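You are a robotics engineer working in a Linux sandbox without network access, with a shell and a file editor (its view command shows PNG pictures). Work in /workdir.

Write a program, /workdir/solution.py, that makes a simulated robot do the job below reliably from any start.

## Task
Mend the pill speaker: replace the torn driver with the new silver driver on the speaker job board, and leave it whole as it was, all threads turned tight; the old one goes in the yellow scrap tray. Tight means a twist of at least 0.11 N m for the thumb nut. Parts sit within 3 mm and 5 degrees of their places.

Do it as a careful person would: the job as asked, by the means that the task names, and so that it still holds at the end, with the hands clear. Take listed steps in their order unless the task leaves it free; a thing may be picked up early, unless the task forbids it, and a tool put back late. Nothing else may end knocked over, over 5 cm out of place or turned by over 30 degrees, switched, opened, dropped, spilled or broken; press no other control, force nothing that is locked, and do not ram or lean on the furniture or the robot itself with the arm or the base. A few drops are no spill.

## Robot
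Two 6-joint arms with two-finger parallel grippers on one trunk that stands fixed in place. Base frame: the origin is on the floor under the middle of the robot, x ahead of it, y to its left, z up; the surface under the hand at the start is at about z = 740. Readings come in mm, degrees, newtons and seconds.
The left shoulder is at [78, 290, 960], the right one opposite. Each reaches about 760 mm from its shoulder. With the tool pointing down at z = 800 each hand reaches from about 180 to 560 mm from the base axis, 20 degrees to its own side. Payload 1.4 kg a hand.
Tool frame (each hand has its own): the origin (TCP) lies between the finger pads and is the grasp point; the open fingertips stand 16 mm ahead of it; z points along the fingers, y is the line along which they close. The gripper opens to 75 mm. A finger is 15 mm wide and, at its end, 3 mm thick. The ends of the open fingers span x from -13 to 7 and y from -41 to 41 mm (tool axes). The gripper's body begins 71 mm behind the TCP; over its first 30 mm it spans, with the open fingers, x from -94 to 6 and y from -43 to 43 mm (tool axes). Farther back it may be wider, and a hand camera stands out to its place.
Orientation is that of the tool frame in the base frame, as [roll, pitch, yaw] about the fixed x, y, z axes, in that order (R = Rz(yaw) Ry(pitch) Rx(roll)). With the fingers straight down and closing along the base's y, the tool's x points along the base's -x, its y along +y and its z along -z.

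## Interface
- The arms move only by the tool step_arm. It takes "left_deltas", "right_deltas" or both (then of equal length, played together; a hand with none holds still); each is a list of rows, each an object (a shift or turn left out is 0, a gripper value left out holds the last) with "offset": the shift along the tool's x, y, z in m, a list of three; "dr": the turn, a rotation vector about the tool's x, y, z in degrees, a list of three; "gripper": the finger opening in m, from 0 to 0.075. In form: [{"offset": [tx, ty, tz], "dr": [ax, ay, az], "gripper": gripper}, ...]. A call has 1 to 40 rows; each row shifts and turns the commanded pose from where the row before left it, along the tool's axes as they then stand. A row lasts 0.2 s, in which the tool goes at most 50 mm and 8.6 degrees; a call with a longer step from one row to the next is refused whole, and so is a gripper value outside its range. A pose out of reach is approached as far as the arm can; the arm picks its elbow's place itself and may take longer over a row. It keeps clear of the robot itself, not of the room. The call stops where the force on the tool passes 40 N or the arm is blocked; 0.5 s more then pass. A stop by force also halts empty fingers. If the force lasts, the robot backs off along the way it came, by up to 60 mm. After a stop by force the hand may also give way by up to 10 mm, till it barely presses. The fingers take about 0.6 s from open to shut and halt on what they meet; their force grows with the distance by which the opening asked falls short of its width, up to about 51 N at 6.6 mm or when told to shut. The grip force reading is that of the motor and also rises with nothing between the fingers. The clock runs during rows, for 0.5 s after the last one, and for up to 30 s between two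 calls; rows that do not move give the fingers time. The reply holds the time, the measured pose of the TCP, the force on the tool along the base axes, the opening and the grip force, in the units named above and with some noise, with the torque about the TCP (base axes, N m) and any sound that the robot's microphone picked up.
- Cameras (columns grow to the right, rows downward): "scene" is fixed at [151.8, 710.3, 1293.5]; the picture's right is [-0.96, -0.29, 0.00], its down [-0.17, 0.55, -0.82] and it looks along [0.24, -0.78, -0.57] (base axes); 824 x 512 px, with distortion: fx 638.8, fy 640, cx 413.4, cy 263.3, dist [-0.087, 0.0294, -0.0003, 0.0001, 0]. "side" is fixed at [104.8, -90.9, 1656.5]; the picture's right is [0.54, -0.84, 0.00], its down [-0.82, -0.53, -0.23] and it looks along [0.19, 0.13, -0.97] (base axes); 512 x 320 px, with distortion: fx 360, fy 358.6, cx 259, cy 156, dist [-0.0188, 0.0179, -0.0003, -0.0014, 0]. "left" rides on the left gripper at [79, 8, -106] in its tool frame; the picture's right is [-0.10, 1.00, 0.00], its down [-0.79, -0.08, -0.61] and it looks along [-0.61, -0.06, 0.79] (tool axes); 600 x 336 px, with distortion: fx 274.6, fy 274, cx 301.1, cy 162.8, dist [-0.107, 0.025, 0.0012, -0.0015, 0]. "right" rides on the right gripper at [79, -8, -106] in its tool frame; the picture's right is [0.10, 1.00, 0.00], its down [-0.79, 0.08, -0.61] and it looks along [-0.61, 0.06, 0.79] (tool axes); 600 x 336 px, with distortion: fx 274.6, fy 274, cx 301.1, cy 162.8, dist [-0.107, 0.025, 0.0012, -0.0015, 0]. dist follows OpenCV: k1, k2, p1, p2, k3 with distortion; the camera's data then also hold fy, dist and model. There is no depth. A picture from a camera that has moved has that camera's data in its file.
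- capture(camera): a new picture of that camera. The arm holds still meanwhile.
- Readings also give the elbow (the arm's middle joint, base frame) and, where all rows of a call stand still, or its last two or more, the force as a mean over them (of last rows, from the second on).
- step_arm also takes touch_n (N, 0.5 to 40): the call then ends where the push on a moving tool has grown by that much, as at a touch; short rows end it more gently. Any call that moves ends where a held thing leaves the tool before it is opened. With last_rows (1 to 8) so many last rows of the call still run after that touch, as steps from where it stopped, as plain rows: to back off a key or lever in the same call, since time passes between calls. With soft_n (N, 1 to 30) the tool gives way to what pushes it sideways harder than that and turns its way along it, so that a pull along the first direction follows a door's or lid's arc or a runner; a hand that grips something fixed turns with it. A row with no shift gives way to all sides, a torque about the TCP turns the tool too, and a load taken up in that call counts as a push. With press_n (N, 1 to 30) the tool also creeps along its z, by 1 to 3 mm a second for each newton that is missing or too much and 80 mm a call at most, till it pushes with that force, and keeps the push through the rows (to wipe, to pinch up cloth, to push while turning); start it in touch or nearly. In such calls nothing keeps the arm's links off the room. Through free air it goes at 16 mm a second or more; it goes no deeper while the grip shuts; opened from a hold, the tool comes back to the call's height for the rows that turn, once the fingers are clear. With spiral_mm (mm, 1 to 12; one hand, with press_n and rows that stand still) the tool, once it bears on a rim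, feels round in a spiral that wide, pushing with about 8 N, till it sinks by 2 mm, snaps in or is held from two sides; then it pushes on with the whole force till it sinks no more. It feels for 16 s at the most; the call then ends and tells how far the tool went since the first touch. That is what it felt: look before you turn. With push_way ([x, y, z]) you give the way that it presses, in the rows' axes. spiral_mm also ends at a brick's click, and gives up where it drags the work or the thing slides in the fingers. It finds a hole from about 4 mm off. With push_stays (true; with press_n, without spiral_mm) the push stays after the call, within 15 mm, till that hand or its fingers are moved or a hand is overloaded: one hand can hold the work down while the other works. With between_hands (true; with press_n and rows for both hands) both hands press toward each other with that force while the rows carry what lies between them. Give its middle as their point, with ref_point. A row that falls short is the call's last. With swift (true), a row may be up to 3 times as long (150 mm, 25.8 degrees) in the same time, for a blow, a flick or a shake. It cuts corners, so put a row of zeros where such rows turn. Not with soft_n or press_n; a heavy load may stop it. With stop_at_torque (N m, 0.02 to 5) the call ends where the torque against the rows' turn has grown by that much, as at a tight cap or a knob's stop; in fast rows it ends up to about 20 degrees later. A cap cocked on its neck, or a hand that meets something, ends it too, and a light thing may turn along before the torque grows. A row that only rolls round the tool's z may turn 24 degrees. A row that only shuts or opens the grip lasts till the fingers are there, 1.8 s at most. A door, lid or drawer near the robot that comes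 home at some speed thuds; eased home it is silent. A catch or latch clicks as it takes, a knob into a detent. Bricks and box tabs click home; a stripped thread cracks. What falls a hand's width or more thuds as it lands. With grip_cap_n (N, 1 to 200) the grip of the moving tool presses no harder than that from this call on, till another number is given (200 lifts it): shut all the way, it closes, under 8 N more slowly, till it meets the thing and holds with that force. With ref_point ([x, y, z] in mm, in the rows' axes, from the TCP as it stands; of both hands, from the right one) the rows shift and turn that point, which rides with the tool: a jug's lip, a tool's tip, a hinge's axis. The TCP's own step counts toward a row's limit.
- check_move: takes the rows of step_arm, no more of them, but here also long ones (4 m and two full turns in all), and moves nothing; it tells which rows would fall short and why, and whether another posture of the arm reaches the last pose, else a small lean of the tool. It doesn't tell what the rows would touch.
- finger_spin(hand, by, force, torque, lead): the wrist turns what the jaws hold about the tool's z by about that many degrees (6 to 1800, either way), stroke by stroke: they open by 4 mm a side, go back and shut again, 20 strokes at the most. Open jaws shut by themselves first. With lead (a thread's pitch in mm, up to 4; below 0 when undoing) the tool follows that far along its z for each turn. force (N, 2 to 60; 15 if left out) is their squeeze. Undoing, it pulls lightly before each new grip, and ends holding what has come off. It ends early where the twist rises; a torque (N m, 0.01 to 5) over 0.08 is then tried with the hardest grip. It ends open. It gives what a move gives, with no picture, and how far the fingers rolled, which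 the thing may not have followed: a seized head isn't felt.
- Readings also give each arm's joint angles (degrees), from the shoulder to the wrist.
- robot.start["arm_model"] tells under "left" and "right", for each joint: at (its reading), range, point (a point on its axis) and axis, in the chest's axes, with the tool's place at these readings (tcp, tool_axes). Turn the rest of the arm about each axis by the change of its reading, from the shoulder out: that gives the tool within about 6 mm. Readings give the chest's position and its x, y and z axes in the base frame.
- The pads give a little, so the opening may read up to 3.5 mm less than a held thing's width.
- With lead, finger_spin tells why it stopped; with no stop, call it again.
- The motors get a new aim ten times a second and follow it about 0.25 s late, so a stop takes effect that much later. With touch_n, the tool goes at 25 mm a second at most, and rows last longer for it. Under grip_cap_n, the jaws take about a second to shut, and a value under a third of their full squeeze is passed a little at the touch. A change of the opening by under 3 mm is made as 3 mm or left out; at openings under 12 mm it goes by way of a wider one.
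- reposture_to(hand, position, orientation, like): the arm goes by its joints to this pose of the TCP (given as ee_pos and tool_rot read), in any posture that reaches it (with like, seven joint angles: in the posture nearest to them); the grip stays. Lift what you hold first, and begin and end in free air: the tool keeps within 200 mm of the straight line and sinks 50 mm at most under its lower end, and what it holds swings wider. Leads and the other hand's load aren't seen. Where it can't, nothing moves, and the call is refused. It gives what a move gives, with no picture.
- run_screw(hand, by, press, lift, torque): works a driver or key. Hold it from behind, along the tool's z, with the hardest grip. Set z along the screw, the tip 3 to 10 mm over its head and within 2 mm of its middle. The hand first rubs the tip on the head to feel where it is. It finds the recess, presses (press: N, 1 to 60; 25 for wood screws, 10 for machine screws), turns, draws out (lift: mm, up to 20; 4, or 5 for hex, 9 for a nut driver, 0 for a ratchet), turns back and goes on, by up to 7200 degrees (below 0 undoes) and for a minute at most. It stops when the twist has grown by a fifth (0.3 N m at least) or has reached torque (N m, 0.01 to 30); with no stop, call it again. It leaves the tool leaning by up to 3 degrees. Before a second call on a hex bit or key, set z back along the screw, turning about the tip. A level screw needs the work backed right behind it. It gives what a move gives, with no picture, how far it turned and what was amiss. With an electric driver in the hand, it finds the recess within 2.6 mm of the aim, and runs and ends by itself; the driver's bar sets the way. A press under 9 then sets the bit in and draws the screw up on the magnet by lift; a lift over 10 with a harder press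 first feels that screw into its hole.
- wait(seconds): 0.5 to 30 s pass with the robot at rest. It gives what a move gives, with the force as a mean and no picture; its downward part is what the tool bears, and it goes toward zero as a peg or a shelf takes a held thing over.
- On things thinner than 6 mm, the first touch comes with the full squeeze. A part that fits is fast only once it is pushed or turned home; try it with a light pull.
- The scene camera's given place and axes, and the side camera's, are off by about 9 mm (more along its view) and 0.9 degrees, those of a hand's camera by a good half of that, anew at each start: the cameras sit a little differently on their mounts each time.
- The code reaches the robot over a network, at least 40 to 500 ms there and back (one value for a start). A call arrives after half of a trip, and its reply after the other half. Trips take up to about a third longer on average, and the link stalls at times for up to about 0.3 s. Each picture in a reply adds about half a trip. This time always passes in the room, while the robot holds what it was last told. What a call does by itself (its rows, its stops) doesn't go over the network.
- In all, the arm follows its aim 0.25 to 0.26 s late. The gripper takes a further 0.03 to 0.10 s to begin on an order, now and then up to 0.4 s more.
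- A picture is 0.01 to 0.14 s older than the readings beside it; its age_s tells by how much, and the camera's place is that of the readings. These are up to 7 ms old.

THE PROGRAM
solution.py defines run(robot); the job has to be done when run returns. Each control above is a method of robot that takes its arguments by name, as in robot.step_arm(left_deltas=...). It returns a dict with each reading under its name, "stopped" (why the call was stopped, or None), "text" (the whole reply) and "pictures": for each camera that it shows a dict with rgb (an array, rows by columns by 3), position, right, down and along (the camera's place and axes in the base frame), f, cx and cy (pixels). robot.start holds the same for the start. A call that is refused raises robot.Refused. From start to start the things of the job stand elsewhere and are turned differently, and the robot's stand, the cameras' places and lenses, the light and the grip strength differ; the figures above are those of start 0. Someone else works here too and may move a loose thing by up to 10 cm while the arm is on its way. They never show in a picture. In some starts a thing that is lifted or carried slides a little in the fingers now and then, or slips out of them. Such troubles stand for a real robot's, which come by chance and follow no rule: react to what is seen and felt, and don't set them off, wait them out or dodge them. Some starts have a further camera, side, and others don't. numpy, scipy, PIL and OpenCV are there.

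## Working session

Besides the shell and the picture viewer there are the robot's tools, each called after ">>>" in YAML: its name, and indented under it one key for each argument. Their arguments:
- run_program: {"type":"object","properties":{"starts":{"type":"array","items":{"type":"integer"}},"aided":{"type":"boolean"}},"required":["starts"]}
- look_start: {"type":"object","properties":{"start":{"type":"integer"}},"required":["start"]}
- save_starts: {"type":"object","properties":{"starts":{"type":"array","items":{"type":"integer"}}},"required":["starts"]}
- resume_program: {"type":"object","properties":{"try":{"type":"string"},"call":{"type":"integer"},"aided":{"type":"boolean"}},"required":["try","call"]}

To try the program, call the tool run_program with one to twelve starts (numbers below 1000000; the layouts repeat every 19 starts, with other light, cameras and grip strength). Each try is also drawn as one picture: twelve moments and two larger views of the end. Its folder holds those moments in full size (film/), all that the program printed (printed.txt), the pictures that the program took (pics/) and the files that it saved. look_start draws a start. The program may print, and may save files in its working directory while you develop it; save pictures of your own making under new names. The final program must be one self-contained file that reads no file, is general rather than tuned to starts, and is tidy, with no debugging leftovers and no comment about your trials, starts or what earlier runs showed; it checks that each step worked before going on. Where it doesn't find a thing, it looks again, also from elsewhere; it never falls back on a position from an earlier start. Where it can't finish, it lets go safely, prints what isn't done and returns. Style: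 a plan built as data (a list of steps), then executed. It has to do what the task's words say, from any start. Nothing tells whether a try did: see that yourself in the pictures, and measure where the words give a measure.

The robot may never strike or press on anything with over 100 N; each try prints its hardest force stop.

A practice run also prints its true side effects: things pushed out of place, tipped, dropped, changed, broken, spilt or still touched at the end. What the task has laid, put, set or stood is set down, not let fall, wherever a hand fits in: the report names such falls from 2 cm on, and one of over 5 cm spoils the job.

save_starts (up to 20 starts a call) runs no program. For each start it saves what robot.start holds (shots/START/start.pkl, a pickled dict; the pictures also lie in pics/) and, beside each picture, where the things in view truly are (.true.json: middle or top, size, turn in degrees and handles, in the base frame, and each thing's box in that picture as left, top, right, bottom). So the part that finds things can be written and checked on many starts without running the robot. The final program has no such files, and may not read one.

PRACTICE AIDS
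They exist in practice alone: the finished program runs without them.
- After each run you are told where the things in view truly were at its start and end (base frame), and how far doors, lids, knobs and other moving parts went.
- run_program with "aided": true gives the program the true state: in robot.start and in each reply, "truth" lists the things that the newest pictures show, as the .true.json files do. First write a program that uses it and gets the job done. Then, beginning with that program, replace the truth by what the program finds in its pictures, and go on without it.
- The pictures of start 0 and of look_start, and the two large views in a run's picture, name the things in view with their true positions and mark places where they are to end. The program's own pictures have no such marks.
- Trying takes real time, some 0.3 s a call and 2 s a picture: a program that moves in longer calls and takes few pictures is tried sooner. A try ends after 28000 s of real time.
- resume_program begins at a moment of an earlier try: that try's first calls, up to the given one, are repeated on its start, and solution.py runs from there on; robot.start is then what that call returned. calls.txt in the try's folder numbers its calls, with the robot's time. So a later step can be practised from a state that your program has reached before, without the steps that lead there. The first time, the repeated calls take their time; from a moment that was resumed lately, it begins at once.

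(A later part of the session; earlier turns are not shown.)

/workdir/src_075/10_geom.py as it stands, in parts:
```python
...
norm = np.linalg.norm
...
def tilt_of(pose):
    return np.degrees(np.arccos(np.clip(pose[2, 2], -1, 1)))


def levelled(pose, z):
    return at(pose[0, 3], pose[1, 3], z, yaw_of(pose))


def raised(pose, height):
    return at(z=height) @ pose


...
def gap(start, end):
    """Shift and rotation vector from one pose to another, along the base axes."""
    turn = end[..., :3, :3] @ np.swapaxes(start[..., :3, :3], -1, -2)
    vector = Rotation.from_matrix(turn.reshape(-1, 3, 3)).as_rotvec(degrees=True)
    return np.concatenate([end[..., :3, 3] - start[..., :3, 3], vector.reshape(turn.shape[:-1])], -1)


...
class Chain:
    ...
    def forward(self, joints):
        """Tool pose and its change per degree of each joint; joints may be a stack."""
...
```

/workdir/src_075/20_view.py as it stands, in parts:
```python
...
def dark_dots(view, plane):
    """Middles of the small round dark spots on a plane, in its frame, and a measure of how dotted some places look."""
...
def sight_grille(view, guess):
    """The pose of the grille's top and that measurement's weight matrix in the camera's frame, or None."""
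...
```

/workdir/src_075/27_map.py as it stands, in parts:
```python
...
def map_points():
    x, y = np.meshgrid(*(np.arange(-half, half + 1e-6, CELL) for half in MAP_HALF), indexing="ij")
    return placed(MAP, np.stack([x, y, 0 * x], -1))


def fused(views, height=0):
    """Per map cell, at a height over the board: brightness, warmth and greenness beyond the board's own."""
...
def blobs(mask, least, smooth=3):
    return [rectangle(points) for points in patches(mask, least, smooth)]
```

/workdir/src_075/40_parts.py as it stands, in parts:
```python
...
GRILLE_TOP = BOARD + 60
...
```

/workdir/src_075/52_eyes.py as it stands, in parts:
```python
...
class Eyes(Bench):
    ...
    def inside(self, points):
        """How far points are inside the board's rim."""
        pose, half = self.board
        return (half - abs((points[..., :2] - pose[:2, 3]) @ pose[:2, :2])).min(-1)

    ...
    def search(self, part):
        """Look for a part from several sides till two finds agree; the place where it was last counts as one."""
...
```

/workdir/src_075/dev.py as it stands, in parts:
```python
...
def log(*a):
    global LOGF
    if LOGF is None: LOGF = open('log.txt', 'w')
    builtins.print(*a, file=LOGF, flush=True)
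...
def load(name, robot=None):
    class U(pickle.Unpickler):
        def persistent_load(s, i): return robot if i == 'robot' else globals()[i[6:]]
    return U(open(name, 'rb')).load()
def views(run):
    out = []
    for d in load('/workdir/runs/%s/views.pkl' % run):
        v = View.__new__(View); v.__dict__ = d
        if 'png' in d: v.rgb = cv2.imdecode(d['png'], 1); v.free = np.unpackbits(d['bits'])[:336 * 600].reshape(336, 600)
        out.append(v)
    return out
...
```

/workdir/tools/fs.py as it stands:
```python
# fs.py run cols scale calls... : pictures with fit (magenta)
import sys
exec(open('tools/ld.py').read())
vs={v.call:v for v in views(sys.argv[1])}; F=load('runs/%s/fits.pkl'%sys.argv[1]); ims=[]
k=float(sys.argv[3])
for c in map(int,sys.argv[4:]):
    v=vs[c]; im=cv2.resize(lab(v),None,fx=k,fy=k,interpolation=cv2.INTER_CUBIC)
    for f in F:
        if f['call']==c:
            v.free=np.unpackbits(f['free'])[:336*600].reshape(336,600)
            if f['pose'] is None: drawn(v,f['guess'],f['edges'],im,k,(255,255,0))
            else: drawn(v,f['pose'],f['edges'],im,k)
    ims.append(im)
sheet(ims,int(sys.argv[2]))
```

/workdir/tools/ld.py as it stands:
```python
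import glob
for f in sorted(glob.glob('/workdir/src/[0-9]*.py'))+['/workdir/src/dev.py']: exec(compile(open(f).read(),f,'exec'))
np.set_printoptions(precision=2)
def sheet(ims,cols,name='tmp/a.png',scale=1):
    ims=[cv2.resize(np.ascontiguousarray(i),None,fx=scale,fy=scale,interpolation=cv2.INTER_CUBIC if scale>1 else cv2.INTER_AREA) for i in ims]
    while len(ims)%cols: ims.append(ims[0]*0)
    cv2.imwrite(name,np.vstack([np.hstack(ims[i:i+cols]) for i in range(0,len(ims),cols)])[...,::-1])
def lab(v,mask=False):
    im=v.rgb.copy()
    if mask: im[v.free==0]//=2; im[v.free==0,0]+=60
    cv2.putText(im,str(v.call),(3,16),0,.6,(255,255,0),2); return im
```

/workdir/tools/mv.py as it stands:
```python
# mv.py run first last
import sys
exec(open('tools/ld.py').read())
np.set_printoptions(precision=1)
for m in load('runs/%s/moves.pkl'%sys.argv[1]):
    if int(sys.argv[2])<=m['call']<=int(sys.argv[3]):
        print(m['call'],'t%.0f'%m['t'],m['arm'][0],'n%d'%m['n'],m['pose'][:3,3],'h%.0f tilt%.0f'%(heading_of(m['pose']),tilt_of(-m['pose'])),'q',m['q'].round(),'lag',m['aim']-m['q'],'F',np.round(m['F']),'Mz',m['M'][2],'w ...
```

```bash
cd /workdir && sed -n 1,36p runs/075_start50/log.txt | cut -c1-200; python tools/mv.py 075_start50 60 110 | cut -c1-200 | head -40; sed -n 20,34p runs/075_start54/log.txt | cut -c1-200
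```

```text
==== s00 call 0 t 0 cpu 0
# find where the cameras sit on the hands
==== s01 call 18 t 29 cpu 1
# find the speaker
      c30 l speaker  [471.8 115.8 751.8] 98.0 d [-1.8 -6.8  2.8  0.4 -1.5 -0.7] ag 0.00
  learn_arms c30 t46
      c32 cal l n1 worst 0.1 [465.7 115.9  98.3]
      c34 cal l n2 worst 0.6 [465.9 115.8  95.9]
      c36 cal l n3 worst 1.1 [465.7 116.1  95.1]
      c38 cal l n4 worst 1.3 [465.7 117.1  95.5]
      c40 cal l n5 worst 2.0 [465.9 117.6  96. ]
      c42 cal l n6 worst 1.9 [465.9 117.6  95.9]
      c44 cal l n7 worst 2.2 [466.  117.4  96. ]
      c46 cal l n8 worst 2.3 [465.9 117.5  96. ]
      c48 cal l n9 worst 2.3 [465.8 117.5  96. ]
==== s02 call 48 t 88 cpu 4
# find the board, the tray and the new driver
==== s03 call 58 t 104 cpu 4
# bring the speaker within reach of both arms
  choose_place c58 t104
    -> [422.  239.9] 91 worker left holder left cpu 25.9
  pick c58 t104 speaker left ease 20
      c60 l speaker  [465.6 117.  748.2] 96.0 d [-0.3 -0.5 -0.8 -0.2  0.1 -0. ] ag 0.00
      c63 l speaker  [465.3 117.3 747.9] 96.1 d [-0.2  0.4 -1.1 -0.2  0.2  0.1] ag 0.00
  put c67 t147 left [422.  239.9 749. ] 91
      c75 l speaker  [419.3 238.9 748.3] 91.3 d [-0.8  0.1 -0.7 -0.1  0.3  0.2] ag 0.00
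    T: housing [421.0, 239.0, 776.0] -88.0 0; silv [528.0, 341.0, 762.0] 134.0 0; grille [421.0, 239.0, 790.0] -88.0 0
  learn_arms c75 t160
      c77 cal l n10 worst 2.3 [420.8 239.6  91.1]
      c79 cal l n11 worst 2.3 [420.4 239.5  91.1]
      c81 cal l n12 worst 2.3 [420.3 239.4  91.1]
      c83 cal l n13 worst 2.3 [420.4 239.1  91.1]
      c85 cal l n14 worst 2.2 [420.  239.1  91.1]
   TROUBLE the right camera doesn't find the grille  @ _run_code:88/<module>:75/get_ready:1967/learn_arms:1127
  regroup c92 t194
      c92 reset left lag [-0.3  0.   0.3  0.6  0.4 -0.5]
61 t137 l n7 [468.7 116.7 831.1] h-84 tilt1 q [ 29.  50.  67.  62.  91. -53.] lag [ 0.3  0.9  1.5 -1.2  0.7  0.3] F [-0.  1.  2.] Mz -0.06 w 75.1 carry_speaker/pick/approach 
62 t139 l n7 [465.7 117.9 828.6] h-84 tilt0 q [ 29.  49.  68.  61.  91. -53.] lag [ 0.4  1.3  0.9 -0.7  0.7  0.3] F [-0.  1.  2.] Mz -0.07 w 75.1 carry_speaker/pick/approach 
64 t143 l n13 [465.5 116.8 767.8] h-84 tilt0 q [ 30.  55.  72.  52.  91. -53.] lag [ 0.3  0.9  1.6 -1.3  0.7  0.2] F [-0.  1.  2.] Mz -0.08 w 75.1 carry_speaker/pick/onward 
65 t145 l n1 [465.7 116.8 767.7] h-84 tilt0 q [ 30.  55.  72.  52.  91. -53.] lag [ 0.3  0.9  1.5 -1.1  0.6  0.2] F [1. 2. 4.] Mz -0.03 w 57.8 pick/close_on/grip 
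67 t147 l n5 [466.9 117.4 775.3] h-84 tilt0 q [ 30.  54.  72.  53.  91. -53.] lag [ 0.3 -3.8 -1.4  1.2  1.8  0.2] F [ 0. -0. -8.] Mz -0.02 w 57.8 pick/rise 
68 t150 l n10 [425.4 240.5 778.5] h-89 tilt1 q [ 17.  36. 105.  38.  92. -70.] lag [-0.4 -3.2  0.5 -0.5  1.5 -0.8] F [ 6. -2. -7.] Mz 0.04 w 57.8 travel/cross 
70 t152 l n2 [424.7 239.  777.2] h-89 tilt1 q [ 17.  36. 105.  37.  91. -70.] lag [-0.4 -2.8  0.1 -0.3  0.8 -0.7] F [ 3. -2. -8.] Mz 0.0 w 57.8 carry_speaker/put 
71 t154 l n5 [420.3 238.7 767.2] h-89 tilt0 q [ 17.  37. 106.  36.  91. -70.] lag [ 0.1  1.1  1.1 -1.7  0.6 -0.6] F [-2.  1.  5.] Mz 0.04 w 57.8 carry_speaker/put 
72 t156 l n5 [420.  238.6 767.4] h-89 tilt1 q [ 17.  37. 106.  36.  91. -70.] lag [-0.1 -0.2  0.1 -0.3  0.1 -0.2] F [-0. -0.  0.] Mz 0.02 w 68.8 carry_speaker/put/let_go 
73 t158 l n10 [421.8 238.3 836.4] h-89 tilt0 q [ 17.  29. 100.  50.  91. -70.] lag [-0.4 -1.6 -0.3  0.5  0.1 -0.7] F [ 0. -1. -3.] Mz 0.03 w 68.8 let_go/rise 
74 t160 l n2 [421.6 238.5 844.9] h-89 tilt1 q [ 16.  29.  99.  52.  91. -71.] lag [-0.3 -1.5 -0.6  0.4  0.1 -0.5] F [-0. -0. -3.] Mz 0.06 w 74.9 let_go/rise 
76 t164 l n16 [416.3 238.5 879.1] h-10 tilt10 q [ 10.  22. 100.  47.  91.   3.] lag [-0.6 -1.4  0.8 -0.7  0.5  0.2] F [ 6. -1. -0.] Mz -0.09 w 74.9 vantage/travel/cross 
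78 t168 l n12 [410.3 256.9 861.6] h-56 tilt0 q [ 13.  28.  96.  55.  91. -41.] lag [ 0.3  0.8  0.9  0.4  0.7 -0.6] F [1. 0. 2.] Mz 0.0 w 74.9 vantage/travel/cross 
80 t172 l n11 [423.1 284.1 881.8] h-93 tilt15 q [  3.  22.  99.  58.  76. -89.] lag [-0.6  0.9 -0.3  0.  -0.7 -0.9] F [-6. -1. -1.] Mz 0.03 w 74.9 vantage/travel/cross 
82 t177 l n13 [417.6 242.5 866.8] h-40 tilt26 q [  7.  12. 118.  26.  78. -28.] lag [ 0.1 -1.4  0.9 -0.8  0.4  0.5] F [ 5.  1. -1.] Mz -0.04 w 74.9 vantage/travel/cross 
84 t181 l n15 [442.1 217.1 860.3] h12 tilt5 q [10. 43. 73. 67. 89. 23.] lag [-0.5  0.7  0.1  0.1 -0.7  0.3] F [-4.  0.  0.] Mz -0.06 w 74.9 vantage/travel/cross 
86 t185 l n10 [269.1 320.4 961.5] h-0 tilt1 q [ -4.  -5. 113.  71.  92.  -2.] lag [-0.5 -0.2  0.6  0.4  0.4 -0.7] F [ 2. -1.  2.] Mz 0.04 w 74.9 travel/park/cross 
87 t189 r n18 [387.2 189.7 888.6] h56 tilt42 q [56. 47. 67. 24. 90.  0.] lag [ 0.3  0.8 -0.9 -0.3 -0.5 -0.6] F [-5. -7. -1.] Mz -0.08 w 75.1 vantage/travel/cross 
89 t192 r n6 [432.3 196.1 879.1] h70 tilt40 q [ 51.  61.  41.  39.  78. -15.] lag [-0.   1.4 -1.5  1.1 -0.7 -0.4] F [-7. -9. -0.] Mz -0.08 w 75.1 vantage/travel/cross 
91 t194 r n6 [418.2 195.  884.2] h86 tilt42 q [ 50.  60.  42.  41.  67. -29.] lag [-0.3  1.6 -0.8  0.6 -1.1 -0.6] F [-8. -8.  0.] Mz -0.09 w 75.1 vantage/travel/cross 
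95 t198 r n1 [418.5 194.4 882.7] h86 tilt42 q [ 50.  61.  42.  42.  67. -29.] lag [-0.1 -0.2  0.6 -0.4 -0.1 -0.1] F [2. 3. 1.] Mz 0.01 w 75.1 free_hands/grip 
96 t203 r n22 [ 269.9 -320.1  960.8] h-0 tilt0 q [ -5.  -3. 112.  71.  90.  -4.] lag [-0.3  0.4 -0.8  0.4  0.5 -0.8] F [-2.  1. -2.] Mz -0.03 w 75.1 travel/park/cross 
97 t205 l n7 [387.  244.3 916. ] h-10 tilt0 q [10. 23. 91. 65. 91.  2.] lag [ 0.2  1.1 -1.1  0.7 -0.4  0.4] F [-6.  2. -2.] Mz -0.03 w 74.9 vantage/travel/cross 
99 t208 l n7 [494.4 346.7 880.9] h6 tilt0 q [-6. 51. 54. 74. 91.  2.] lag [ 0.2  0.9 -0.2  0.5  0.4  0.8] F [-10.  -1.  -2.] Mz -0.04 w 74.9 vantage/travel/cross 
101 t213 l n9 [266.5 300.6 955.9] h0 tilt5 q [  0.  -1. 111.  73.  91.   2.] lag [ 0.5 -0.9  1.1  0.3 -0.5  0.5] F [3. 1. 1.] Mz -0.03 w 74.9 overview/travel/cross 
103 t215 l n6 [368.  298.9 955.1] h-0 tilt0 q [ 1. 17. 90. 72. 91.  2.] lag [ 0.1  1.1 -1.1  0.5  0.6 -0.7] F [-5.  0. -2.] Mz 0.05 w 74.9 overview/travel/cross 
105 t218 l n7 [356.3 127.5 954. ] h-1 tilt5 q [28. 20. 85. 69. 94. 30.] lag [-0.2  0.8 -0.9  0.2  0.6  0.3] F [-4.  3. -2.] Mz -0.02 w 74.9 overview/travel/cross 
107 t220 l n6 [265.8 111.1 955. ] h0 tilt5 q [36. 13. 96. 74. 88. 38.] lag [ 0.4 -1.4  1.1  0.  -0.6  0.5] F [ 4. -1.  0.] Mz -0.03 w 74.9 overview/travel/cross 
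109 t225 l n14 [290.7  31.8 955.2] h-50 tilt15 q [50. 13. 93. 57. 91.  2.] lag [ 0.5 -1.2  0.7 -0.9 -0.5 -0.2] F [ 4. -4.  1.] Mz 0.07 w 74.9 overview/travel/cross 
  pick c54 t97 speaker left ease 20
      c56 l speaker  [273.8 263.9 748.6] 96.3 d [ 0.3  0.2 -0.4 -0.  -0.3 -0. ] ag 0.00
      c59 l speaker  [274.  263.9 748.4] 96.3 d [ 0.2  0.  -0.6  0.  -0.4 -0.1] ag 0.00
  put c63 t127 left [448.5 242.5 749. ] 90
      c71 l speaker  [445.2 243.6 751.5] 90.0 d [ 0.2 -0.6  2.5 -0.1 -0.7 -0.2] ag 0.00
    T: housing [443.0, 244.0, 776.0] -89.0 0; silv [367.0, 139.0, 762.0] -5.0 0; grille [443.0, 244.0, 790.0] -89.0 0
  learn_arms c71 t140
      c73 cal l n8 worst 1.7 [443.3 243.6  89.9]
      c75 cal l n9 worst 1.8 [443.4 243.5  89.9]
      c77 cal l n10 worst 1.6 [443.9 243.5  89.9]
      c79 cal l n11 worst 1.6 [443.9 243.3  90. ]
      c81 cal l n12 worst 2.0 [442.3 243.7  89.7]
      c84 cal r n13 worst 2.0 [442.8 244.6  89.9]
   TROUBLE the right camera doesn't find the grille  @ _run_code:88/<module>:75/get_ready:1967/learn_arms:1127
  regroup c84 t169
```

```bash
cd /workdir && for s in 38 42 46 49; do grep -B5 -A1 "fell short" runs/075_start$s/log.txt | cut -c1-200; c=$(grep -A1 "fell short" runs/075_start$s/log.txt | grep -o "regroup c[0-9]*" | grep -o "[0-9]*"); python tools/mv.py 075_start$s $((c-4)) $c | cut -c1-220; done
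```

```text
      c462 l second nut  [379.   79.1 797.6] 77.1 d [-2.   0.5 -0.   0.   0.   0. ] ag 0.89
      c465 l second nut  [378.7  79.4 797.1] 77.1 d [-0.3  0.3  0.   0.   0.   0. ] ag 0.91
      c468 l second nut  [377.7  79.4 796.7] 77.1 d [-1. -0. -0.  0.  0.  0.] ag 0.89
      c471 l second nut  [377.2  79.8 796.2] 77.1 d [-0.5  0.4 -0.   0.   0.   0. ] ag 0.86
   ! 473 step_arm None ["left hand out of reach, approached as far as the arm can: row 1 (row 1: the arm can't take that pose from this posture; short by 0.0 mm and 3.0 degrees)"]
   TROUBLE the left arm fell short of its rows  @ put_in:2004/screw:1929/swing_back:1859/stroke:1831/send:2176/send:662
  regroup c473 t963
469 t954 l n15 [377.8  78.4 813.9] h-142 tilt2 q [  39.   35.   96.   54.   90. -101.] lag [-0.9 -1.   0.  -1.9  1.2 -1.8] F [ 0. -5.  1.] Mz 0.02 w 18.8 screw/stroke 
470 t958 l n15 [376.7  78.7 814.2] h73 tilt0 q [ 28.  35.  98.  51.  91. 102.] lag [ 0.4 -1.8  0.4  0.  -0.2  1.5] F [ 6. -3. -1.] Mz -0.06 w 35.8 screw/swing_back/stroke 
472 t962 l n15 [379.4  80.  813.2] h-142 tilt2 q [  39.   36.   96.   54.   90. -102.] lag [-0.7 -1.2  0.3 -2.2  1.1 -1.7] F [ 2. -4.  1.] Mz 0.09 w 19.3 screw/stroke 
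473 t963 l n15 [379.   80.8 813.4] h-143 tilt2 q [  39.   36.   96.   54.   90. -102.] lag [0. 0. 0. 0. 0. 0.] F [-2.  2.  1.] Mz -0.03 w 36.4 screw/swing_back/stroke 
      c516 l second nut  [261.8  83.2 797.1] 88.8 d [-2.3  0.   0.   0.   0.   0. ] ag 0.87
      c519 l second nut  [260.   82.9 796.7] 88.8 d [-1.8 -0.2  0.   0.   0.   0. ] ag 0.89
      c522 l second nut  [259.6  83.  796.2] 88.8 d [-0.4  0.1 -0.   0.   0.   0. ] ag 0.93
      c525 l second nut  [258.9  82.5 795.7] 88.8 d [-0.8 -0.5  0.   0.   0.   0. ] ag 0.96
   ! 527 step_arm None ["left hand out of reach, approached as far as the arm can: row 1 (row 1: the arm can't take that pose from this posture; short by 0.0 mm and 3.0 degrees)"]
   TROUBLE the left arm fell short of its rows  @ put_in:2004/screw:1929/swing_back:1859/stroke:1831/send:2176/send:662
  regroup c527 t1236
523 t1225 l n15 [262.6  83.1 814.8] h-155 tilt3 q [  53.   18.  123.   43.   88. -102.] lag [-1.  -0.7  1.6 -3.4  1.2 -1.6] F [-0. -3.  2.] Mz 0.08 w 18.9 screw/stroke 
524 t1229 l n15 [258.   83.2 815.3] h60 tilt0 q [ 38.  17. 126.  40.  90.  98.] lag [-0.1 -0.7  1.6 -1.6  0.7  0.9] F [ 4. -1. -2.] Mz -0.03 w 35.8 screw/swing_back/stroke 
526 t1234 l n15 [261.7  83.1 814.8] h-155 tilt3 q [  53.   18.  124.   42.   88. -102.] lag [-1.1 -0.5  1.5 -3.4  1.3 -1.8] F [-1. -4.  1.] Mz 0.05 w 19.0 screw/stroke 
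527 t1236 l n15 [261.6  84.  815. ] h-155 tilt3 q [  53.   18.  124.   43.   88. -102.] lag [0. 0. 0. 0. 0. 0.] F [-2.  1.  1.] Mz 0.02 w 36.0 screw/swing_back/stroke 
      c454 l second nut  [328.  -17.1 798.6] 76.9 d [-1.3  0.5 -0.   0.   0.   0. ] ag 0.81
      c457 l second nut  [325.6 -17.1 798.1] 76.9 d [-2.3  0.1  0.   0.   0.   0. ] ag 0.88
      c460 l second nut  [324.3 -16.9 797.6] 76.9 d [-1.3  0.2  0.   0.   0.   0. ] ag 0.90
      c463 l second nut  [324.4 -16.8 797.2] 76.9 d [ 0.1  0.1 -0.   0.   0.   0. ] ag 0.86
   ! 465 step_arm None ["left hand out of reach, approached as far as the arm can: row 1 (row 1: the arm can't take that pose from this posture; short by 0.0 mm and 3.0 degrees)"]
   TROUBLE the left arm fell short of its rows  @ put_in:2004/screw:1929/swing_back:1859/stroke:1831/send:2176/send:662
  regroup c465 t1042
461 t1031 l n15 [327.5 -16.3 814.7] h-158 tilt1 q [  54.   38.   91.   53.   88. -103.] lag [-0.7 -1.1 -0.  -0.7  1.1 -1.6] F [ 2. -6. -1.] Mz 0.04 w 19.9 screw/stroke 
462 t1035 l n15 [322.5 -16.8 815.6] h57 tilt0 q [ 43.  38.  92.  53.  89. 101.] lag [ 0.3 -1.7  0.6 -0.6  0.5  1.3] F [ 5. -3. -1.] Mz -0.04 w 35.9 screw/swing_back/stroke 
464 t1040 l n15 [327.9 -16.6 815.9] h-158 tilt1 q [  54.   38.   90.   55.   88. -103.] lag [-0.9 -1.3  0.6 -1.8  1.3 -1.8] F [ 0. -5.  1.] Mz 0.06 w 18.8 screw/stroke 
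465 t1042 l n15 [327.6 -15.8 816. ] h-159 tilt1 q [  54.   38.   91.   54.   88. -104.] lag [0. 0. 0. 0. 0. 0.] F [-1.  0. -0.] Mz -0.05 w 35.7 screw/swing_back/stroke 
      c482 l second nut  [367.    4.1 796.3] 90.8 d [-0.6 -0.  -0.   0.   0.   0. ] ag 0.89
      c485 l second nut  [366.8   4.4 795.8] 90.8 d [-0.1  0.2 -0.   0.   0.   0. ] ag 0.91
      c488 l second nut  [367.2   4.6 795.3] 90.8 d [ 0.3  0.2 -0.   0.   0.   0. ] ag 0.95
      c491 l second nut  [367.5   4.4 794.9] 90.8 d [ 0.3 -0.2  0.   0.   0.   0. ] ag 0.93
   ! 494 step_arm None ["left hand out of reach, approached as far as the arm can: row 1 (row 1: the arm can't take that pose from this posture; short by 0.0 mm and 3.0 degrees)"]
   TROUBLE the left arm fell short of its rows  @ put_in:2004/screw:1929/swing_back:1859/stroke:1831/send:2176/send:662
  regroup c494 t1060
490 t1045 l n15 [366.3   4.9 813.1] h63 tilt1 q [ 37.  41.  87.  55.  88. 101.] lag [ 0.1 -2.1  0.7 -0.6  0.3  1.3] F [ 6. -4. -1.] Mz -0.05 w 35.9 screw/swing_back/stroke 
492 t1046 l n1 [367.1   4.  812.8] h64 tilt0 q [ 37.  41.  88.  54.  88. 101.] lag [ 0.  -1.8  0.2  0.2  0.2  0.8] F [ 6. -4.  0.] Mz -0.06 w 19.4 screw/grip 
493 t1058 l n38 [369.8   4.7 812.4] h-119 tilt1 q [ 47.  47.  77.  59.  87. -71.] lag [-0.4 -1.7  1.  -1.7  1.1 -2.3] F [ 4. -6.  1.] Mz 0.07 w 19.2 screw/stroke 
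494 t1060 l n15 [370.    5.2 812.4] h-119 tilt1 q [ 47.  47.  77.  60.  87. -72.] lag [0. 0. 0. 0. 0. 0.] F [-1.  2. -0.] Mz -0.03 w 36.3 screw/swing_back/stroke 
```

```bash
cd /workdir && grep -h "out of reach, approached" runs/0[4-7]*/log.txt | sed 's/.*as far as the arm can: //' | cut -c1-150 | sort | uniq -c | sort -rn | head -12; grep -c "out of reach, approached" runs/0[5-7]*/log.txt | grep -v ":0"; sed -n '470,476p' runs/075_start38/calls.txt; python - <<'EOF'
exec(open('tools/ld.py').read())
np.set_printoptions(precision=2)
import re
for run in sorted(glob.glob('runs/075_*')):
    b=load(run+'/s02.pkl'); M=load(run+'/moves.pkl')
    bad=[int(x) for x in re.findall(r'! (\d+) step_arm None \["left hand out',open(run+'/log.txt').read())]
    out=[]
    for p,m in zip(M,M[1:]):
        if m['who'].endswith('swing_back/stroke'):
            ch=getattr(b,m['arm']).chain
            g=gap(ch.forward(p['q'])[0],ch.forward(p['aim'])[0])
            out.append((norm(g[3:]),norm(g[:3]),m['call'] in bad))
    if out: print(run,len(out),' '.join('%.2f/%.0f%s'%(a,d,'*'*c) for a,d,c in sorted(out,reverse=True)[:14]))
EOF
```

```text
      6 row 1 (row 1: the arm can't take that pose from this posture; short by 0.0 mm and 3.0 degrees)"]
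      2 row 3 (row 3: the arm would meet the other arm; short by 5.0 mm and 1.0 degrees)']
      2 row 1 (row 1: the arm would meet the other arm; short by 6.0 mm and 1.0 degrees)']
      1 row 7 (row 7: the arm would meet the other arm; short by 4.0 mm and 0.0 degrees)']
      1 row 4 (row 4: the arm would meet the other arm; short by 12.0 mm and 2.0 degrees)', 'heard: snap']
      1 row 36 (row 36: the arm would meet the other arm; short by 21.0 mm and 0.0 degrees)']
      1 row 3 (row 3: the arm would meet the other arm; short by 16.0 mm and 3.0 degrees)']
      1 row 28 (row 28: the arm would meet the other arm; short by 16.0 mm and 0.0 degrees)']
      1 row 27 (row 27: the arm would meet the other arm; short by 10.0 mm and 4.0 degrees)']
      1 row 2 (row 2: the arm would meet the other arm; short by 5.0 mm and 1.0 degrees)']
      1 row 2 (row 2: the arm would meet the other arm; short by 3.0 mm and 0.0 degrees)']
      1 row 1 (row 1: the arm would meet the other arm; short by 7.0 mm and 1.0 degrees)']
runs/051_start10/log.txt:1
runs/055_start13/log.txt:3
runs/055_start16/log.txt:6
runs/056_start10/log.txt:1
runs/060_start13/log.txt:1
runs/067_start29/log.txt:1
runs/075_start38/log.txt:1
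runs/075_start42/log.txt:1
runs/075_start46/log.txt:1
runs/075_start49/log.txt:1
470 957.9 s step_arm
471 957.9 s capture
472 962.0 s step_arm
473 963.3 s step_arm
474 964.1 s reposture_to
475 965.1 s step_arm
476 965.8 s reposture_to
runs/075_start38 40 3.39/15* 3.23/16 2.70/8 2.68/12 2.68/9 2.55/11 2.45/11 2.37/10 2.35/10 2.25/13 2.18/6 2.12/12 2.11/11 2.07/8
runs/075_start39 21 2.51/10 2.47/10 2.44/9 2.42/10 2.31/11 2.28/11 2.24/10 2.23/13 2.20/11 2.17/8 2.09/6 2.07/9 2.03/12 2.02/10
runs/075_start42 41 2.85/11* 2.85/10 2.37/4 2.35/8 2.24/6 2.12/3 2.05/3 2.04/3 1.98/2 1.82/4 1.76/4 1.76/6 1.76/3 1.72/3
runs/075_start44 40 3.80/18 3.79/17 3.59/17 3.42/18 2.98/15 2.85/11 2.73/13 2.63/13 2.46/13 2.40/12 2.34/10 2.25/12 2.21/13 2.17/13
runs/075_start45 40 3.04/9 2.43/12 2.30/6 2.30/11 2.19/11 2.18/10 2.16/9 2.14/12 2.13/10 2.12/5 2.10/6 2.07/4 2.04/8 2.04/4
runs/075_start46 26 2.89/14* 2.36/13 2.26/13 2.21/7 2.05/6 2.05/7 2.01/11 1.99/8 1.99/7 1.97/7 1.96/6 1.93/3 1.91/3 1.88/3
runs/075_start47 41 3.56/15 3.18/14 3.08/13 3.05/17 3.04/14 2.99/14 2.92/13 2.89/13 2.86/13 2.85/13 2.53/14 2.51/12 2.47/13 2.44/8
runs/075_start49 40 3.31/13* 2.63/15 2.55/14 2.46/13 2.34/11 2.33/12 2.27/9 2.26/12 2.18/5 2.12/7 2.08/8 1.99/7 1.97/9 1.93/8
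runs/075_start53 41 4.79/18 4.52/18 4.03/16 3.83/14 3.81/16 3.79/13 3.18/12 3.15/11 2.92/11 2.87/11 2.64/9 2.53/11 2.48/8 2.32/8
runs/075_start56 40 3.46/16 3.44/14 3.40/19 3.37/20 3.20/14 3.15/17 3.10/17 3.09/13 3.02/12 2.63/11 2.62/14 2.61/10 2.54/15 2.44/10
```

```bash
cd /workdir && grep -H -A1 "short by 0.0 mm and 3.0" runs/0[4-6]*/log.txt | cut -c1-200; grep -H "out of reach" runs/051_start10/log.txt runs/056_start10/log.txt runs/067_start29/log.txt | cut -c1-230; grep -n "class Trouble" -A8 src/*.py
```

```text
runs/045_start6/log.txt:   ! 188 step_arm None ["left hand out of reach, approached as far as the arm can: row 1 (row 1: the arm can't take that pose from this posture; short by 0.0 mm and 3.0 degrees
runs/045_start6/log.txt-   TROUBLE the left arm fell short of its rows  @ take_out:1865/unscrew:1785/swing_back:1752/stroke:1729/send:2060/send:662
--
runs/060_start13/log.txt:   ! 166 step_arm None ["left hand out of reach, approached as far as the arm can: row 1 (row 1: the arm can't take that pose from this posture; short by 0.0 mm and 3.0 degree
runs/060_start13/log.txt-   TROUBLE the housing comes up with the grille  @ _run_code:88/<module>:75/take_out:1918/pull_grille:1742
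runs/051_start10/log.txt:   ! 144 step_arm None ['left hand out of reach, approached as far as the arm can: row 36 (row 36: the arm would meet the other arm; short by 21.0 mm and 0.0 degrees)']
runs/056_start10/log.txt:   ! 160 step_arm None ['right hand out of reach, approached as far as the arm can: row 3 (row 3: the arm would meet the other arm; short by 16.0 mm and 3.0 degrees)']
runs/067_start29/log.txt:   ! 158 step_arm None ['right hand out of reach, approached as far as the arm can: row 4 (row 4: the arm would meet the other arm; short by 12.0 mm and 2.0 degrees)', 'heard: snap']
src/10_geom.py:15:class Trouble(Exception):
src/10_geom.py-16-    """A step could not be done."""
src/10_geom.py-17-
src/10_geom.py-18-
src/10_geom.py-19-class Blocked(Trouble):
src/10_geom.py-20-    """An arm didn't get where it was sent."""
src/10_geom.py-21-
src/10_geom.py-22-
src/10_geom.py-23-# ---------------------------------------------------------------- poses (4 x 4, mm, degrees)
```

```bash
cd /workdir && python - <<'EOF'
exec(open('tools/ld.py').read())
import re,os
for run in sorted(glob.glob('runs/055_*')+glob.glob('runs/067_*')+glob.glob('runs/075_*')):
    L=open(run+'/log.txt').read()
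    if '==== s03' not in L: continue
    seg=L.split('==== s03')[1].split('==== s04')[0].split('TROUBLE')[0]
    m=re.search(r'-> \[\s*(\S+)\s+(\S+)\s*\] (\S+) worker (\w+) holder (\w+)',seg)
    if not m: continue
    x,y=float(m[1]),float(m[2])
    nl,nr=seg.count('cal l'),seg.count('cal r')
    M=[k for k in load(run+'/moves.pkl') if k['arm']=='right' and 'vantage' in k['who']]
    c=[int(v) for v in re.findall(r' c(\d+)',seg)]
    M=[k for k in M if c[0]<=k['call']<=c[-1]+8]
    print(run[5:],int(run.split('start')[1])%19,x,y,m[3],m[4],m[5],'dR %.0f'%np.hypot(x-78,y+290),'l',nl,'r',nr,[round(tilt_of(-k['pose'])) for k in M])
EOF
python tools/fs.py 075_start50 2 1 88 90 92 85
```

```text
055_start1 1 502.2 179.9 74 left left dR 633 l 10 r 4 [34, 39, 40, 42, 1, 0]
055_start10 10 371.2 5.2 61 left right dR 416 l 10 r 9 [10, 0, 15, 26, 3, 0, 22, 5, 5, 0, 0]
055_start13 13 400.4 70.7 73 left left dR 484 l 10 r 9 [10, 8, 15, 26, 11, 24, 22, 5, 5, 0, 0]
055_start14 14 431.4 245.9 92 left left dR 642 l 10 r 2 [40, 42, 1, 1]
055_start15 15 440.4 179.9 88 left right dR 593 l 10 r 5 [26, 34, 40, 34, 35, 39, 0, 0]
055_start16 16 298.5 245.5 90 left left dR 579 l 10 r 3 [42, 40, 42, 0, 0]
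055_start17 17 400.5 137.5 105 left right dR 536 l 9 r 10 [18, 24, 23, 26, 19, 1, 19, 39, 30, 35, 27, 1]
055_start18 18 433.5 164.5 90 left right dR 577 l 10 r 6 [26, 40, 39, 26, 27, 40, 38, 35, 1, 0]
067_start19 0 358.5 74.5 75 left left dR 460 l 10 r 9 [10, 0, 15, 26, 3, 16, 22, 5, 5, 0, 0]
067_start20 1 504.4 176.8 74 left left dR 632 l 10 r 4 [34, 40, 40, 42, 0, 0]
067_start21 2 419.0 157.2 104 left left dR 562 l 10 r 8 [26, 26, 32, 39, 26, 27, 32, 31, 27, 1, 0]
067_start22 3 479.8 157.0 75 left left dR 601 l 10 r 7 [26, 40, 39, 34, 35, 40, 40, 39, 0, 0]
067_start23 4 296.0 154.5 89 left right dR 495 l 9 r 9 [10, 8, 15, 26, 11, 40, 22, 19, 19, 1, 1]
067_start24 5 415.8 126.2 92 left right dR 536 l 10 r 9 [18, 24, 23, 26, 19, 32, 30, 35, 35, 27, 1, 0]
067_start29 10 370.7 4.8 60 left right dR 415 l 10 r 9 [10, 0, 15, 26, 5, 0, 22, 5, 5, 0, 0]
067_start30 11 358.4 194.7 107 left left dR 560 l 10 r 6 [42, 32, 31, 26, 27, 38, 35, 0, 0]
067_start32 13 401.6 68.4 73 left left dR 483 l 10 r 9 [10, 8, 15, 26, 11, 16, 22, 5, 5, 0, 0]
067_start33 14 427.3 241.2 92 left left dR 636 l 10 r 3 [42, 41, 42, 0, 0]
067_start35 16 448.5 143.5 90 left right dR 570 l 10 r 9 [26, 40, 39, 26, 28, 40, 30, 35, 35, 0, 0]
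067_start36 17 292.7 165.2 76 left left dR 503 l 8 r 10 [10, 16, 15, 26, 11, 0, 19, 40, 22, 27, 19, 0]
075_start38 0 403.5 167.5 75 left left dR 561 l 10 r 8 [19, 40, 31, 26, 27, 40, 30, 35, 35, 0, 0]
075_start39 1 503.1 176.6 74 left left dR 631 l 10 r 4 [34, 40, 41, 41, 0, 0]
075_start42 4 278.7 173.4 89 left left dR 505 l 9 r 7 [17, 16, 23, 26, 19, 22, 35, 0, 0]
075_start44 6 488.3 173.8 75 left left dR 619 l 10 r 6 [34, 40, 40, 41, 35, 35, 39, 1, 0]
075_start45 7 375.6 89.1 85 left left dR 482 l 10 r 9 [10, 8, 15, 26, 11, 24, 22, 5, 5, 0, 0]
075_start46 8 358.5 68.5 75 left left dR 455 l 10 r 9 [10, 0, 15, 26, 3, 0, 22, 5, 5, 1, 0]
075_start47 9 403.6 67.1 73 left left dR 483 l 10 r 9 [10, 8, 15, 26, 11, 16, 22, 5, 5, 1, 0]
075_start49 11 374.5 101.7 91 left left dR 491 l 10 r 9 [10, 8, 15, 26, 11, 16, 22, 5, 5, 1, 0]
075_start50 12 422.0 239.9 91 left left dR 632 l 5 r 0 [42, 40, 42]
075_start53 15 442.1 181.7 88 left left dR 596 l 10 r 6 [26, 26, 40, 39, 34, 35, 39, 0, 0]
075_start54 16 448.5 242.5 90 left left dR 649 l 5 r 1 [42, 1]
075_start56 18 433.5 161.5 90 left right dR 575 l 10 r 7 [18, 40, 39, 26, 27, 40, 30, 35, 0, 0]
```

View /workdir/tmp/a.png

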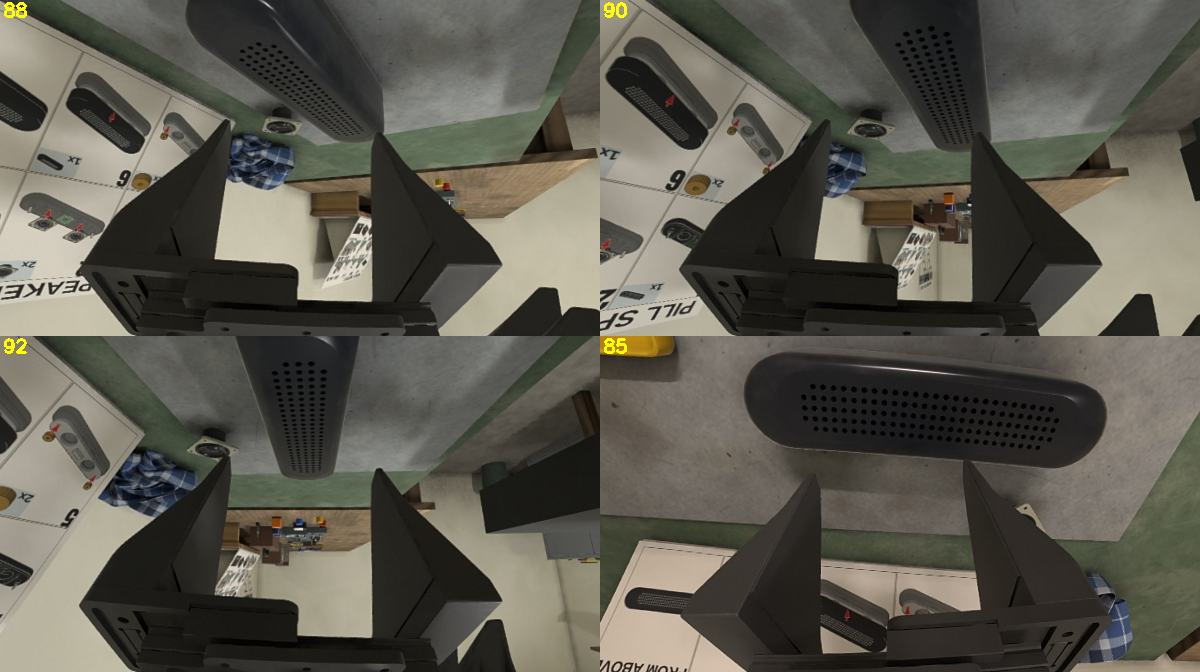

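```bash
cd /workdir && sed -n '/^def .*hole/,$p' src/20_view.py | head -120; grep -n "^def \|^class \|^[A-Z_]* =" src/20_view.py
```

```text
def hole_lattice(view, guess):
    """The grille's holes near a guess of its top: their places on the grille and their pixels, or None."""
    flat, dotted = dark_dots(view, guess)
    if len(flat) < 50:
        return None
    distance, neighbour = cKDTree(flat).query(flat, 5)
    inner = np.nonzero((abs(distance[:, 1:] - 6) < 1.4).all(1))[0]
    if len(inner) < 10:
        return None
    seed = inner[np.argmin(norm(flat[inner] - np.median(flat[inner], 0), axis=1))]
    inner = inner[norm(flat[inner] - flat[seed], axis=1) < 90]
    links = (flat[neighbour[inner, 1:]] - flat[inner, None]).reshape(-1, 2) @ [1, 1j]
    angle = np.angle(((links / abs(links)) ** 4).sum()) / 4
    grid = (flat - flat[seed]) @ [1, 1j] * np.exp(-1j * angle) / np.median(distance[inner, 1:])
    if grid[inner].imag.std() > grid[inner].real.std():
        grid = grid * (1j if angle > 0 else -1j)
    grid = np.c_[grid.real, grid.imag]
    for radius in (1.6, 2.6, 4.5, 8, 14, 30):
        cells = np.round(grid)
        good = (norm(grid - cells, axis=1) < 0.25) & (norm(cells, axis=1) < radius)
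        if good.sum() < 5:
            return None
        if radius < 3:
            lifted = np.c_[flat, np.ones(len(flat))]
            grid = lifted @ np.linalg.lstsq(lifted[good], cells[good], rcond=None)[0]
        else:
            mapping = cv2.findHomography(flat[good], cells[good])[0]
            if mapping is None:
                return None
            grid = cv2.perspectiveTransform(flat[None], mapping)[0]
    good = norm(grid - np.round(grid), axis=1) < 0.12
    shifts = np.array(list(np.ndindex(29, 5))) - (14, 2)
    scores = np.array([dotted(cv2.perspectiveTransform((HOLE_CELLS - shift)[None], inv(mapping))[0]) for shift in shifts])
    cells = np.round(grid) + shifts[scores.argmax()]
    good &= (abs(cells) <= [13, 2]).all(1) & (abs(cells).sum(1) < 15)
    cells, spots = cells[good], flat[good]
    if np.diff(np.sort(scores))[-1] < 0.9 or len(cells) < 60:
        return None
    zeros = np.zeros(len(cells))
    return np.c_[cells * HOLE_PITCH, zeros], view.pixels(placed(guess, np.c_[spots, zeros]))


def sight_grille(view, guess):
    """The pose of the grille's top and that measurement's weight matrix in the camera's frame, or None."""
    holes = hole_lattice(view, guess)
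    if holes is None:
        return None
    points, pixels = holes
    _, turn, shift = cv2.solvePnP(points, pixels, view.lens, view.dist)
    seen = view.pose @ pose_of(shift[:, 0], cv2.Rodrigues(turn)[0])
    if norm(view.pixels(placed(seen, points)) - pixels, axis=1).mean() > 0.5 or tilt_of(seen) > 30:
        return None
    seen = inv(view.pose) @ seen

    def project(pose):
        return view.pixels(placed(view.pose @ pose, points)).ravel()

    slope = np.array([project(nudged(seen, step)) - project(seen) for step in 0.01 * np.eye(6)]).T / 0.01
    spread = inv(slope.T @ slope) * 0.2 ** 2 + np.diag([.4, .4, .4, .2, .2, .1]) ** 2
    top = view.pose @ seen
    return top @ at(yaw=180 * (top[:2, 0] @ guess[:2, 0] < 0)), inv(np.linalg.cholesky(spread))
5:class View:
58:def rises(view, colour, pixels, normals, reach):
71:FINGER = np.array([[5.29, 22.25, -47.34], [5.23, 7.45, -11.82], [5.10, 2.95, 14.15], [6.18, 0, 15.29],
73:FINGER_SPOTS = [np.linspace(*span) for span in ((.05, .9, 10), (.1, .88, 8), (.5, .5, 1), (.25, .8, 4),
77:def finger_edges(width):
87:def fit_mount(shots, nominal):
113:HOLE_PITCH = np.array([5.755, 6.145])
114:HOLE_CELLS = np.array([(i, j) for i in range(-13, 14) for j in range(-2, 3) if abs(i) + abs(j) < 15], float)
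117:def dark_dots(view, plane):
135:def hole_lattice(view, guess):
177:def sight_grille(view, guess):
```

```bash
cd /workdir && sed -n 117,134p src/20_view.py; cat > tools/t47.py <<'EOF'
exec(open('tools/ld.py').read())
vs={v.call:v for v in views('075_start50')}
b=load('runs/075_start50/end.pkl'); g=levelled(b.speaker.pose,GRILLE_TOP); ims=[]
for c in (88,90,92):
    v=vs[c]
    for dz in (0,8,-8,16,-16):
        flat,_=dark_dots(v,raised(g,dz))
        d=cKDTree(flat).query(flat,5)[0]
        r=sight_grille(v,raised(g,dz))
        print(c,dz,len(flat),(abs(d[:,1:]-6)<1.4).all(1).sum(),np.median(d[:,1:],0),None if r is None else gap(g,r[0]))
EOF
python tools/t47.py
```

```text
def dark_dots(view, plane):
    """Middles of the small round dark spots on a plane, in its frame, and a measure of how dotted some places look."""
    flat, shown = view.from_above(plane, 190, 190, 0.5)
    shown = ndi.minimum_filter(shown, 7, mode="constant")
    grey = np.log(np.exp(flat).mean(2).clip(30) - 22)
    pit = cv2.GaussianBlur(grey, (0, 0), 4.2) - cv2.GaussianBlur(grey, (0, 0), 1.9)
    i, j = np.nonzero((pit == ndi.maximum_filter(pit, 7)) & (pit > 0.05) & shown)
    ii, jj = pit[i + 1, j] - 2 * pit[i, j] + pit[i - 1, j], pit[i, j + 1] - 2 * pit[i, j] + pit[i, j - 1]
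    ij = (pit[i + 1, j + 1] + pit[i - 1, j - 1] - pit[i + 1, j - 1] - pit[i - 1, j + 1]) / 4
    gi, gj = (pit[i + 1, j] - pit[i - 1, j]) / 2, (pit[i, j + 1] - pit[i, j - 1]) / 2
    det = ii * jj - ij ** 2
    keep = det > 0.12 * (ii + jj) ** 2
    det = np.where(keep, det, 1)
    signs = shown * (np.clip(pit / 0.04, 0, 1) - 0.5)
    return (np.c_[i - (jj * gi - ij * gj) / det, j - (ii * gj - ij * gi) / det][keep] * 0.5 - 190,
            lambda spots: signs[tuple(np.round(2 * spots + 380).clip(0, 760).astype(int).T)].sum())


88 0 227 0 [ 7.71  8.26  9.28 10.95] None
88 8 229 1 [ 7.19  7.79  8.62 10.18] None
88 -8 221 0 [ 8.17  8.81  9.78 11.8 ] None
88 16 228 50 [6.7  7.25 8.01 9.44] [-2.23 17.78 23.35  3.53 -3.33  1.7 ]
88 -16 210 0 [ 8.67  9.31 10.32 12.42] None
90 0 199 0 [ 7.61  8.    8.47 10.24] None
90 8 194 34 [7.08 7.41 7.82 9.53] [ 0.06 16.12 19.89  3.55 -3.68  1.76]
90 -8 209 0 [ 8.12  8.5   9.04 11.03] None
90 16 183 55 [6.55 6.8  7.08 8.66] [ 0.05 16.08 19.91  3.54 -3.61  1.76]
90 -16 195 0 [ 8.63  8.98  9.57 11.73] None
92 0 180 1 [ 7.6   7.96  8.64 10.31] None
92 8 191 31 [7.   7.44 8.2  9.69] [ 0.02 17.73 19.98  3.85 -3.7   1.81]
92 -8 179 0 [ 8.15  8.52  9.28 11.08] None
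92 16 187 53 [6.49 6.84 7.34 8.81] [ 0.02 17.63 20.02  3.83 -3.72  1.81]
92 -16 161 0 [ 8.67  9.02  9.67 11.76] None
```

```bash
cd /workdir && cat src/27_map.py; sed -n 252,265p runs/075_start46/log.txt | cut -c1-160; cat > tools/t48.py <<'EOF'
import sys
exec(open('tools/ld.py').read())
run,last=sys.argv[1],int(sys.argv[2])
vs=[v for v in views(run) if v.call<=last][-10:]
b=load('runs/%s/s13.pkl'%run)
bright,warm,green=np.moveaxis(fused(vs),-1,0)
inner=b.inside(map_points())>9
print(((warm>0.85)&inner).sum(),[(p[:2,3],l,w) for p,l,w in blobs((warm>0.85)&inner,300)])
im=np.nan_to_num(np.dstack([warm*200,bright*80+100,(warm>0.85)*255])).clip(0,255).astype(np.uint8)
sheet([im],1,scale=2)
EOF
python tools/t48.py 075_start46 502
```

```text
# ---------------------------------------------------------------- a map of the bench

BOARD = 749.0
MAP, MAP_HALF, CELL = at(420, 70, BOARD), (240, 480), 3.0


def map_points():
    x, y = np.meshgrid(*(np.arange(-half, half + 1e-6, CELL) for half in MAP_HALF), indexing="ij")
    return placed(MAP, np.stack([x, y, 0 * x], -1))


def fused(views, height=0):
    """Per map cell, at a height over the board: brightness, warmth and greenness beyond the board's own."""
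    flats = [view.from_above(raised(MAP, height), *MAP_HALF, CELL) for view in views]
    colours = np.ma.array([np.ma.array(flat @ np.array([DARK, BLUE, [-0.5, 1, -0.5]]).T, mask=np.dstack([~shown] * 3))
                           for flat, shown in flats])
    middle = (abs(map_points()[..., :2] - [390, 70]) < [85, 220]).all(-1)
    for side in {view.arm for view in views}:
        own = [view.arm == side for view in views]
        colours[own] -= np.ma.median(colours[own][:, middle].reshape(-1, 3), axis=0)
    return np.ma.median(colours, axis=0).filled(np.nan)


def rectangle(points):
    """The smallest rectangle round some points on the board: pose, length, width."""
    (x, y), (length, width), yaw = cv2.minAreaRect(points[:, :2].astype(np.float32))
    return at(x, y, BOARD, (yaw + 90 * (length < width)) % 180), max(length, width) + CELL, min(length, width) + CELL


def patches(mask, least, smooth=3):
    """The points of each patch of a map that covers so many square mm, largest first."""
    labels, _ = ndi.label(ndi.binary_opening(mask, np.ones((smooth, smooth))))
    areas, points = np.bincount(labels.ravel())[1:] * CELL ** 2, map_points()
    return [points[labels == index + 1] for index in np.argsort(-areas)[:(areas >= least).sum()]]


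def blobs(mask, least, smooth=3):
    return [rectangle(points) for points in patches(mask, least, smooth)]
  regroup c465 t1042
      c467 reset right lag [-0.2  0.2  0.2  0.2 -0.1 -0.2]
  search c469 t1046 speaker
    -> True cpu 0.6 [346.5  76.  749.7] 75
  search c471 t1052 grille
      c474 r grille  [432.8 -23.4 748.6] 90.4 d [-1.2 -1.  -0.4 -0.3 -0.3 -0. ] ag 0.00
    -> True cpu 0.2 [432.8 -23.4 748.6] 90
  search c474 t1058 first nut
    -> True cpu 0.1 [296.9 303.  748.8] 180
  search c477 t1064 torn driver
    -> True cpu 1.3 [ 254.  -114.9  749.7] 23
  survey c480 t1070
   TROUBLE the tray isn't to be found  @ <module>:75/regroup:2055/survey:1187
  regroup c502 t1106
681 [(array([ 253.86, -121.11]), 103.77537536621094, 95.26929473876953)]
```

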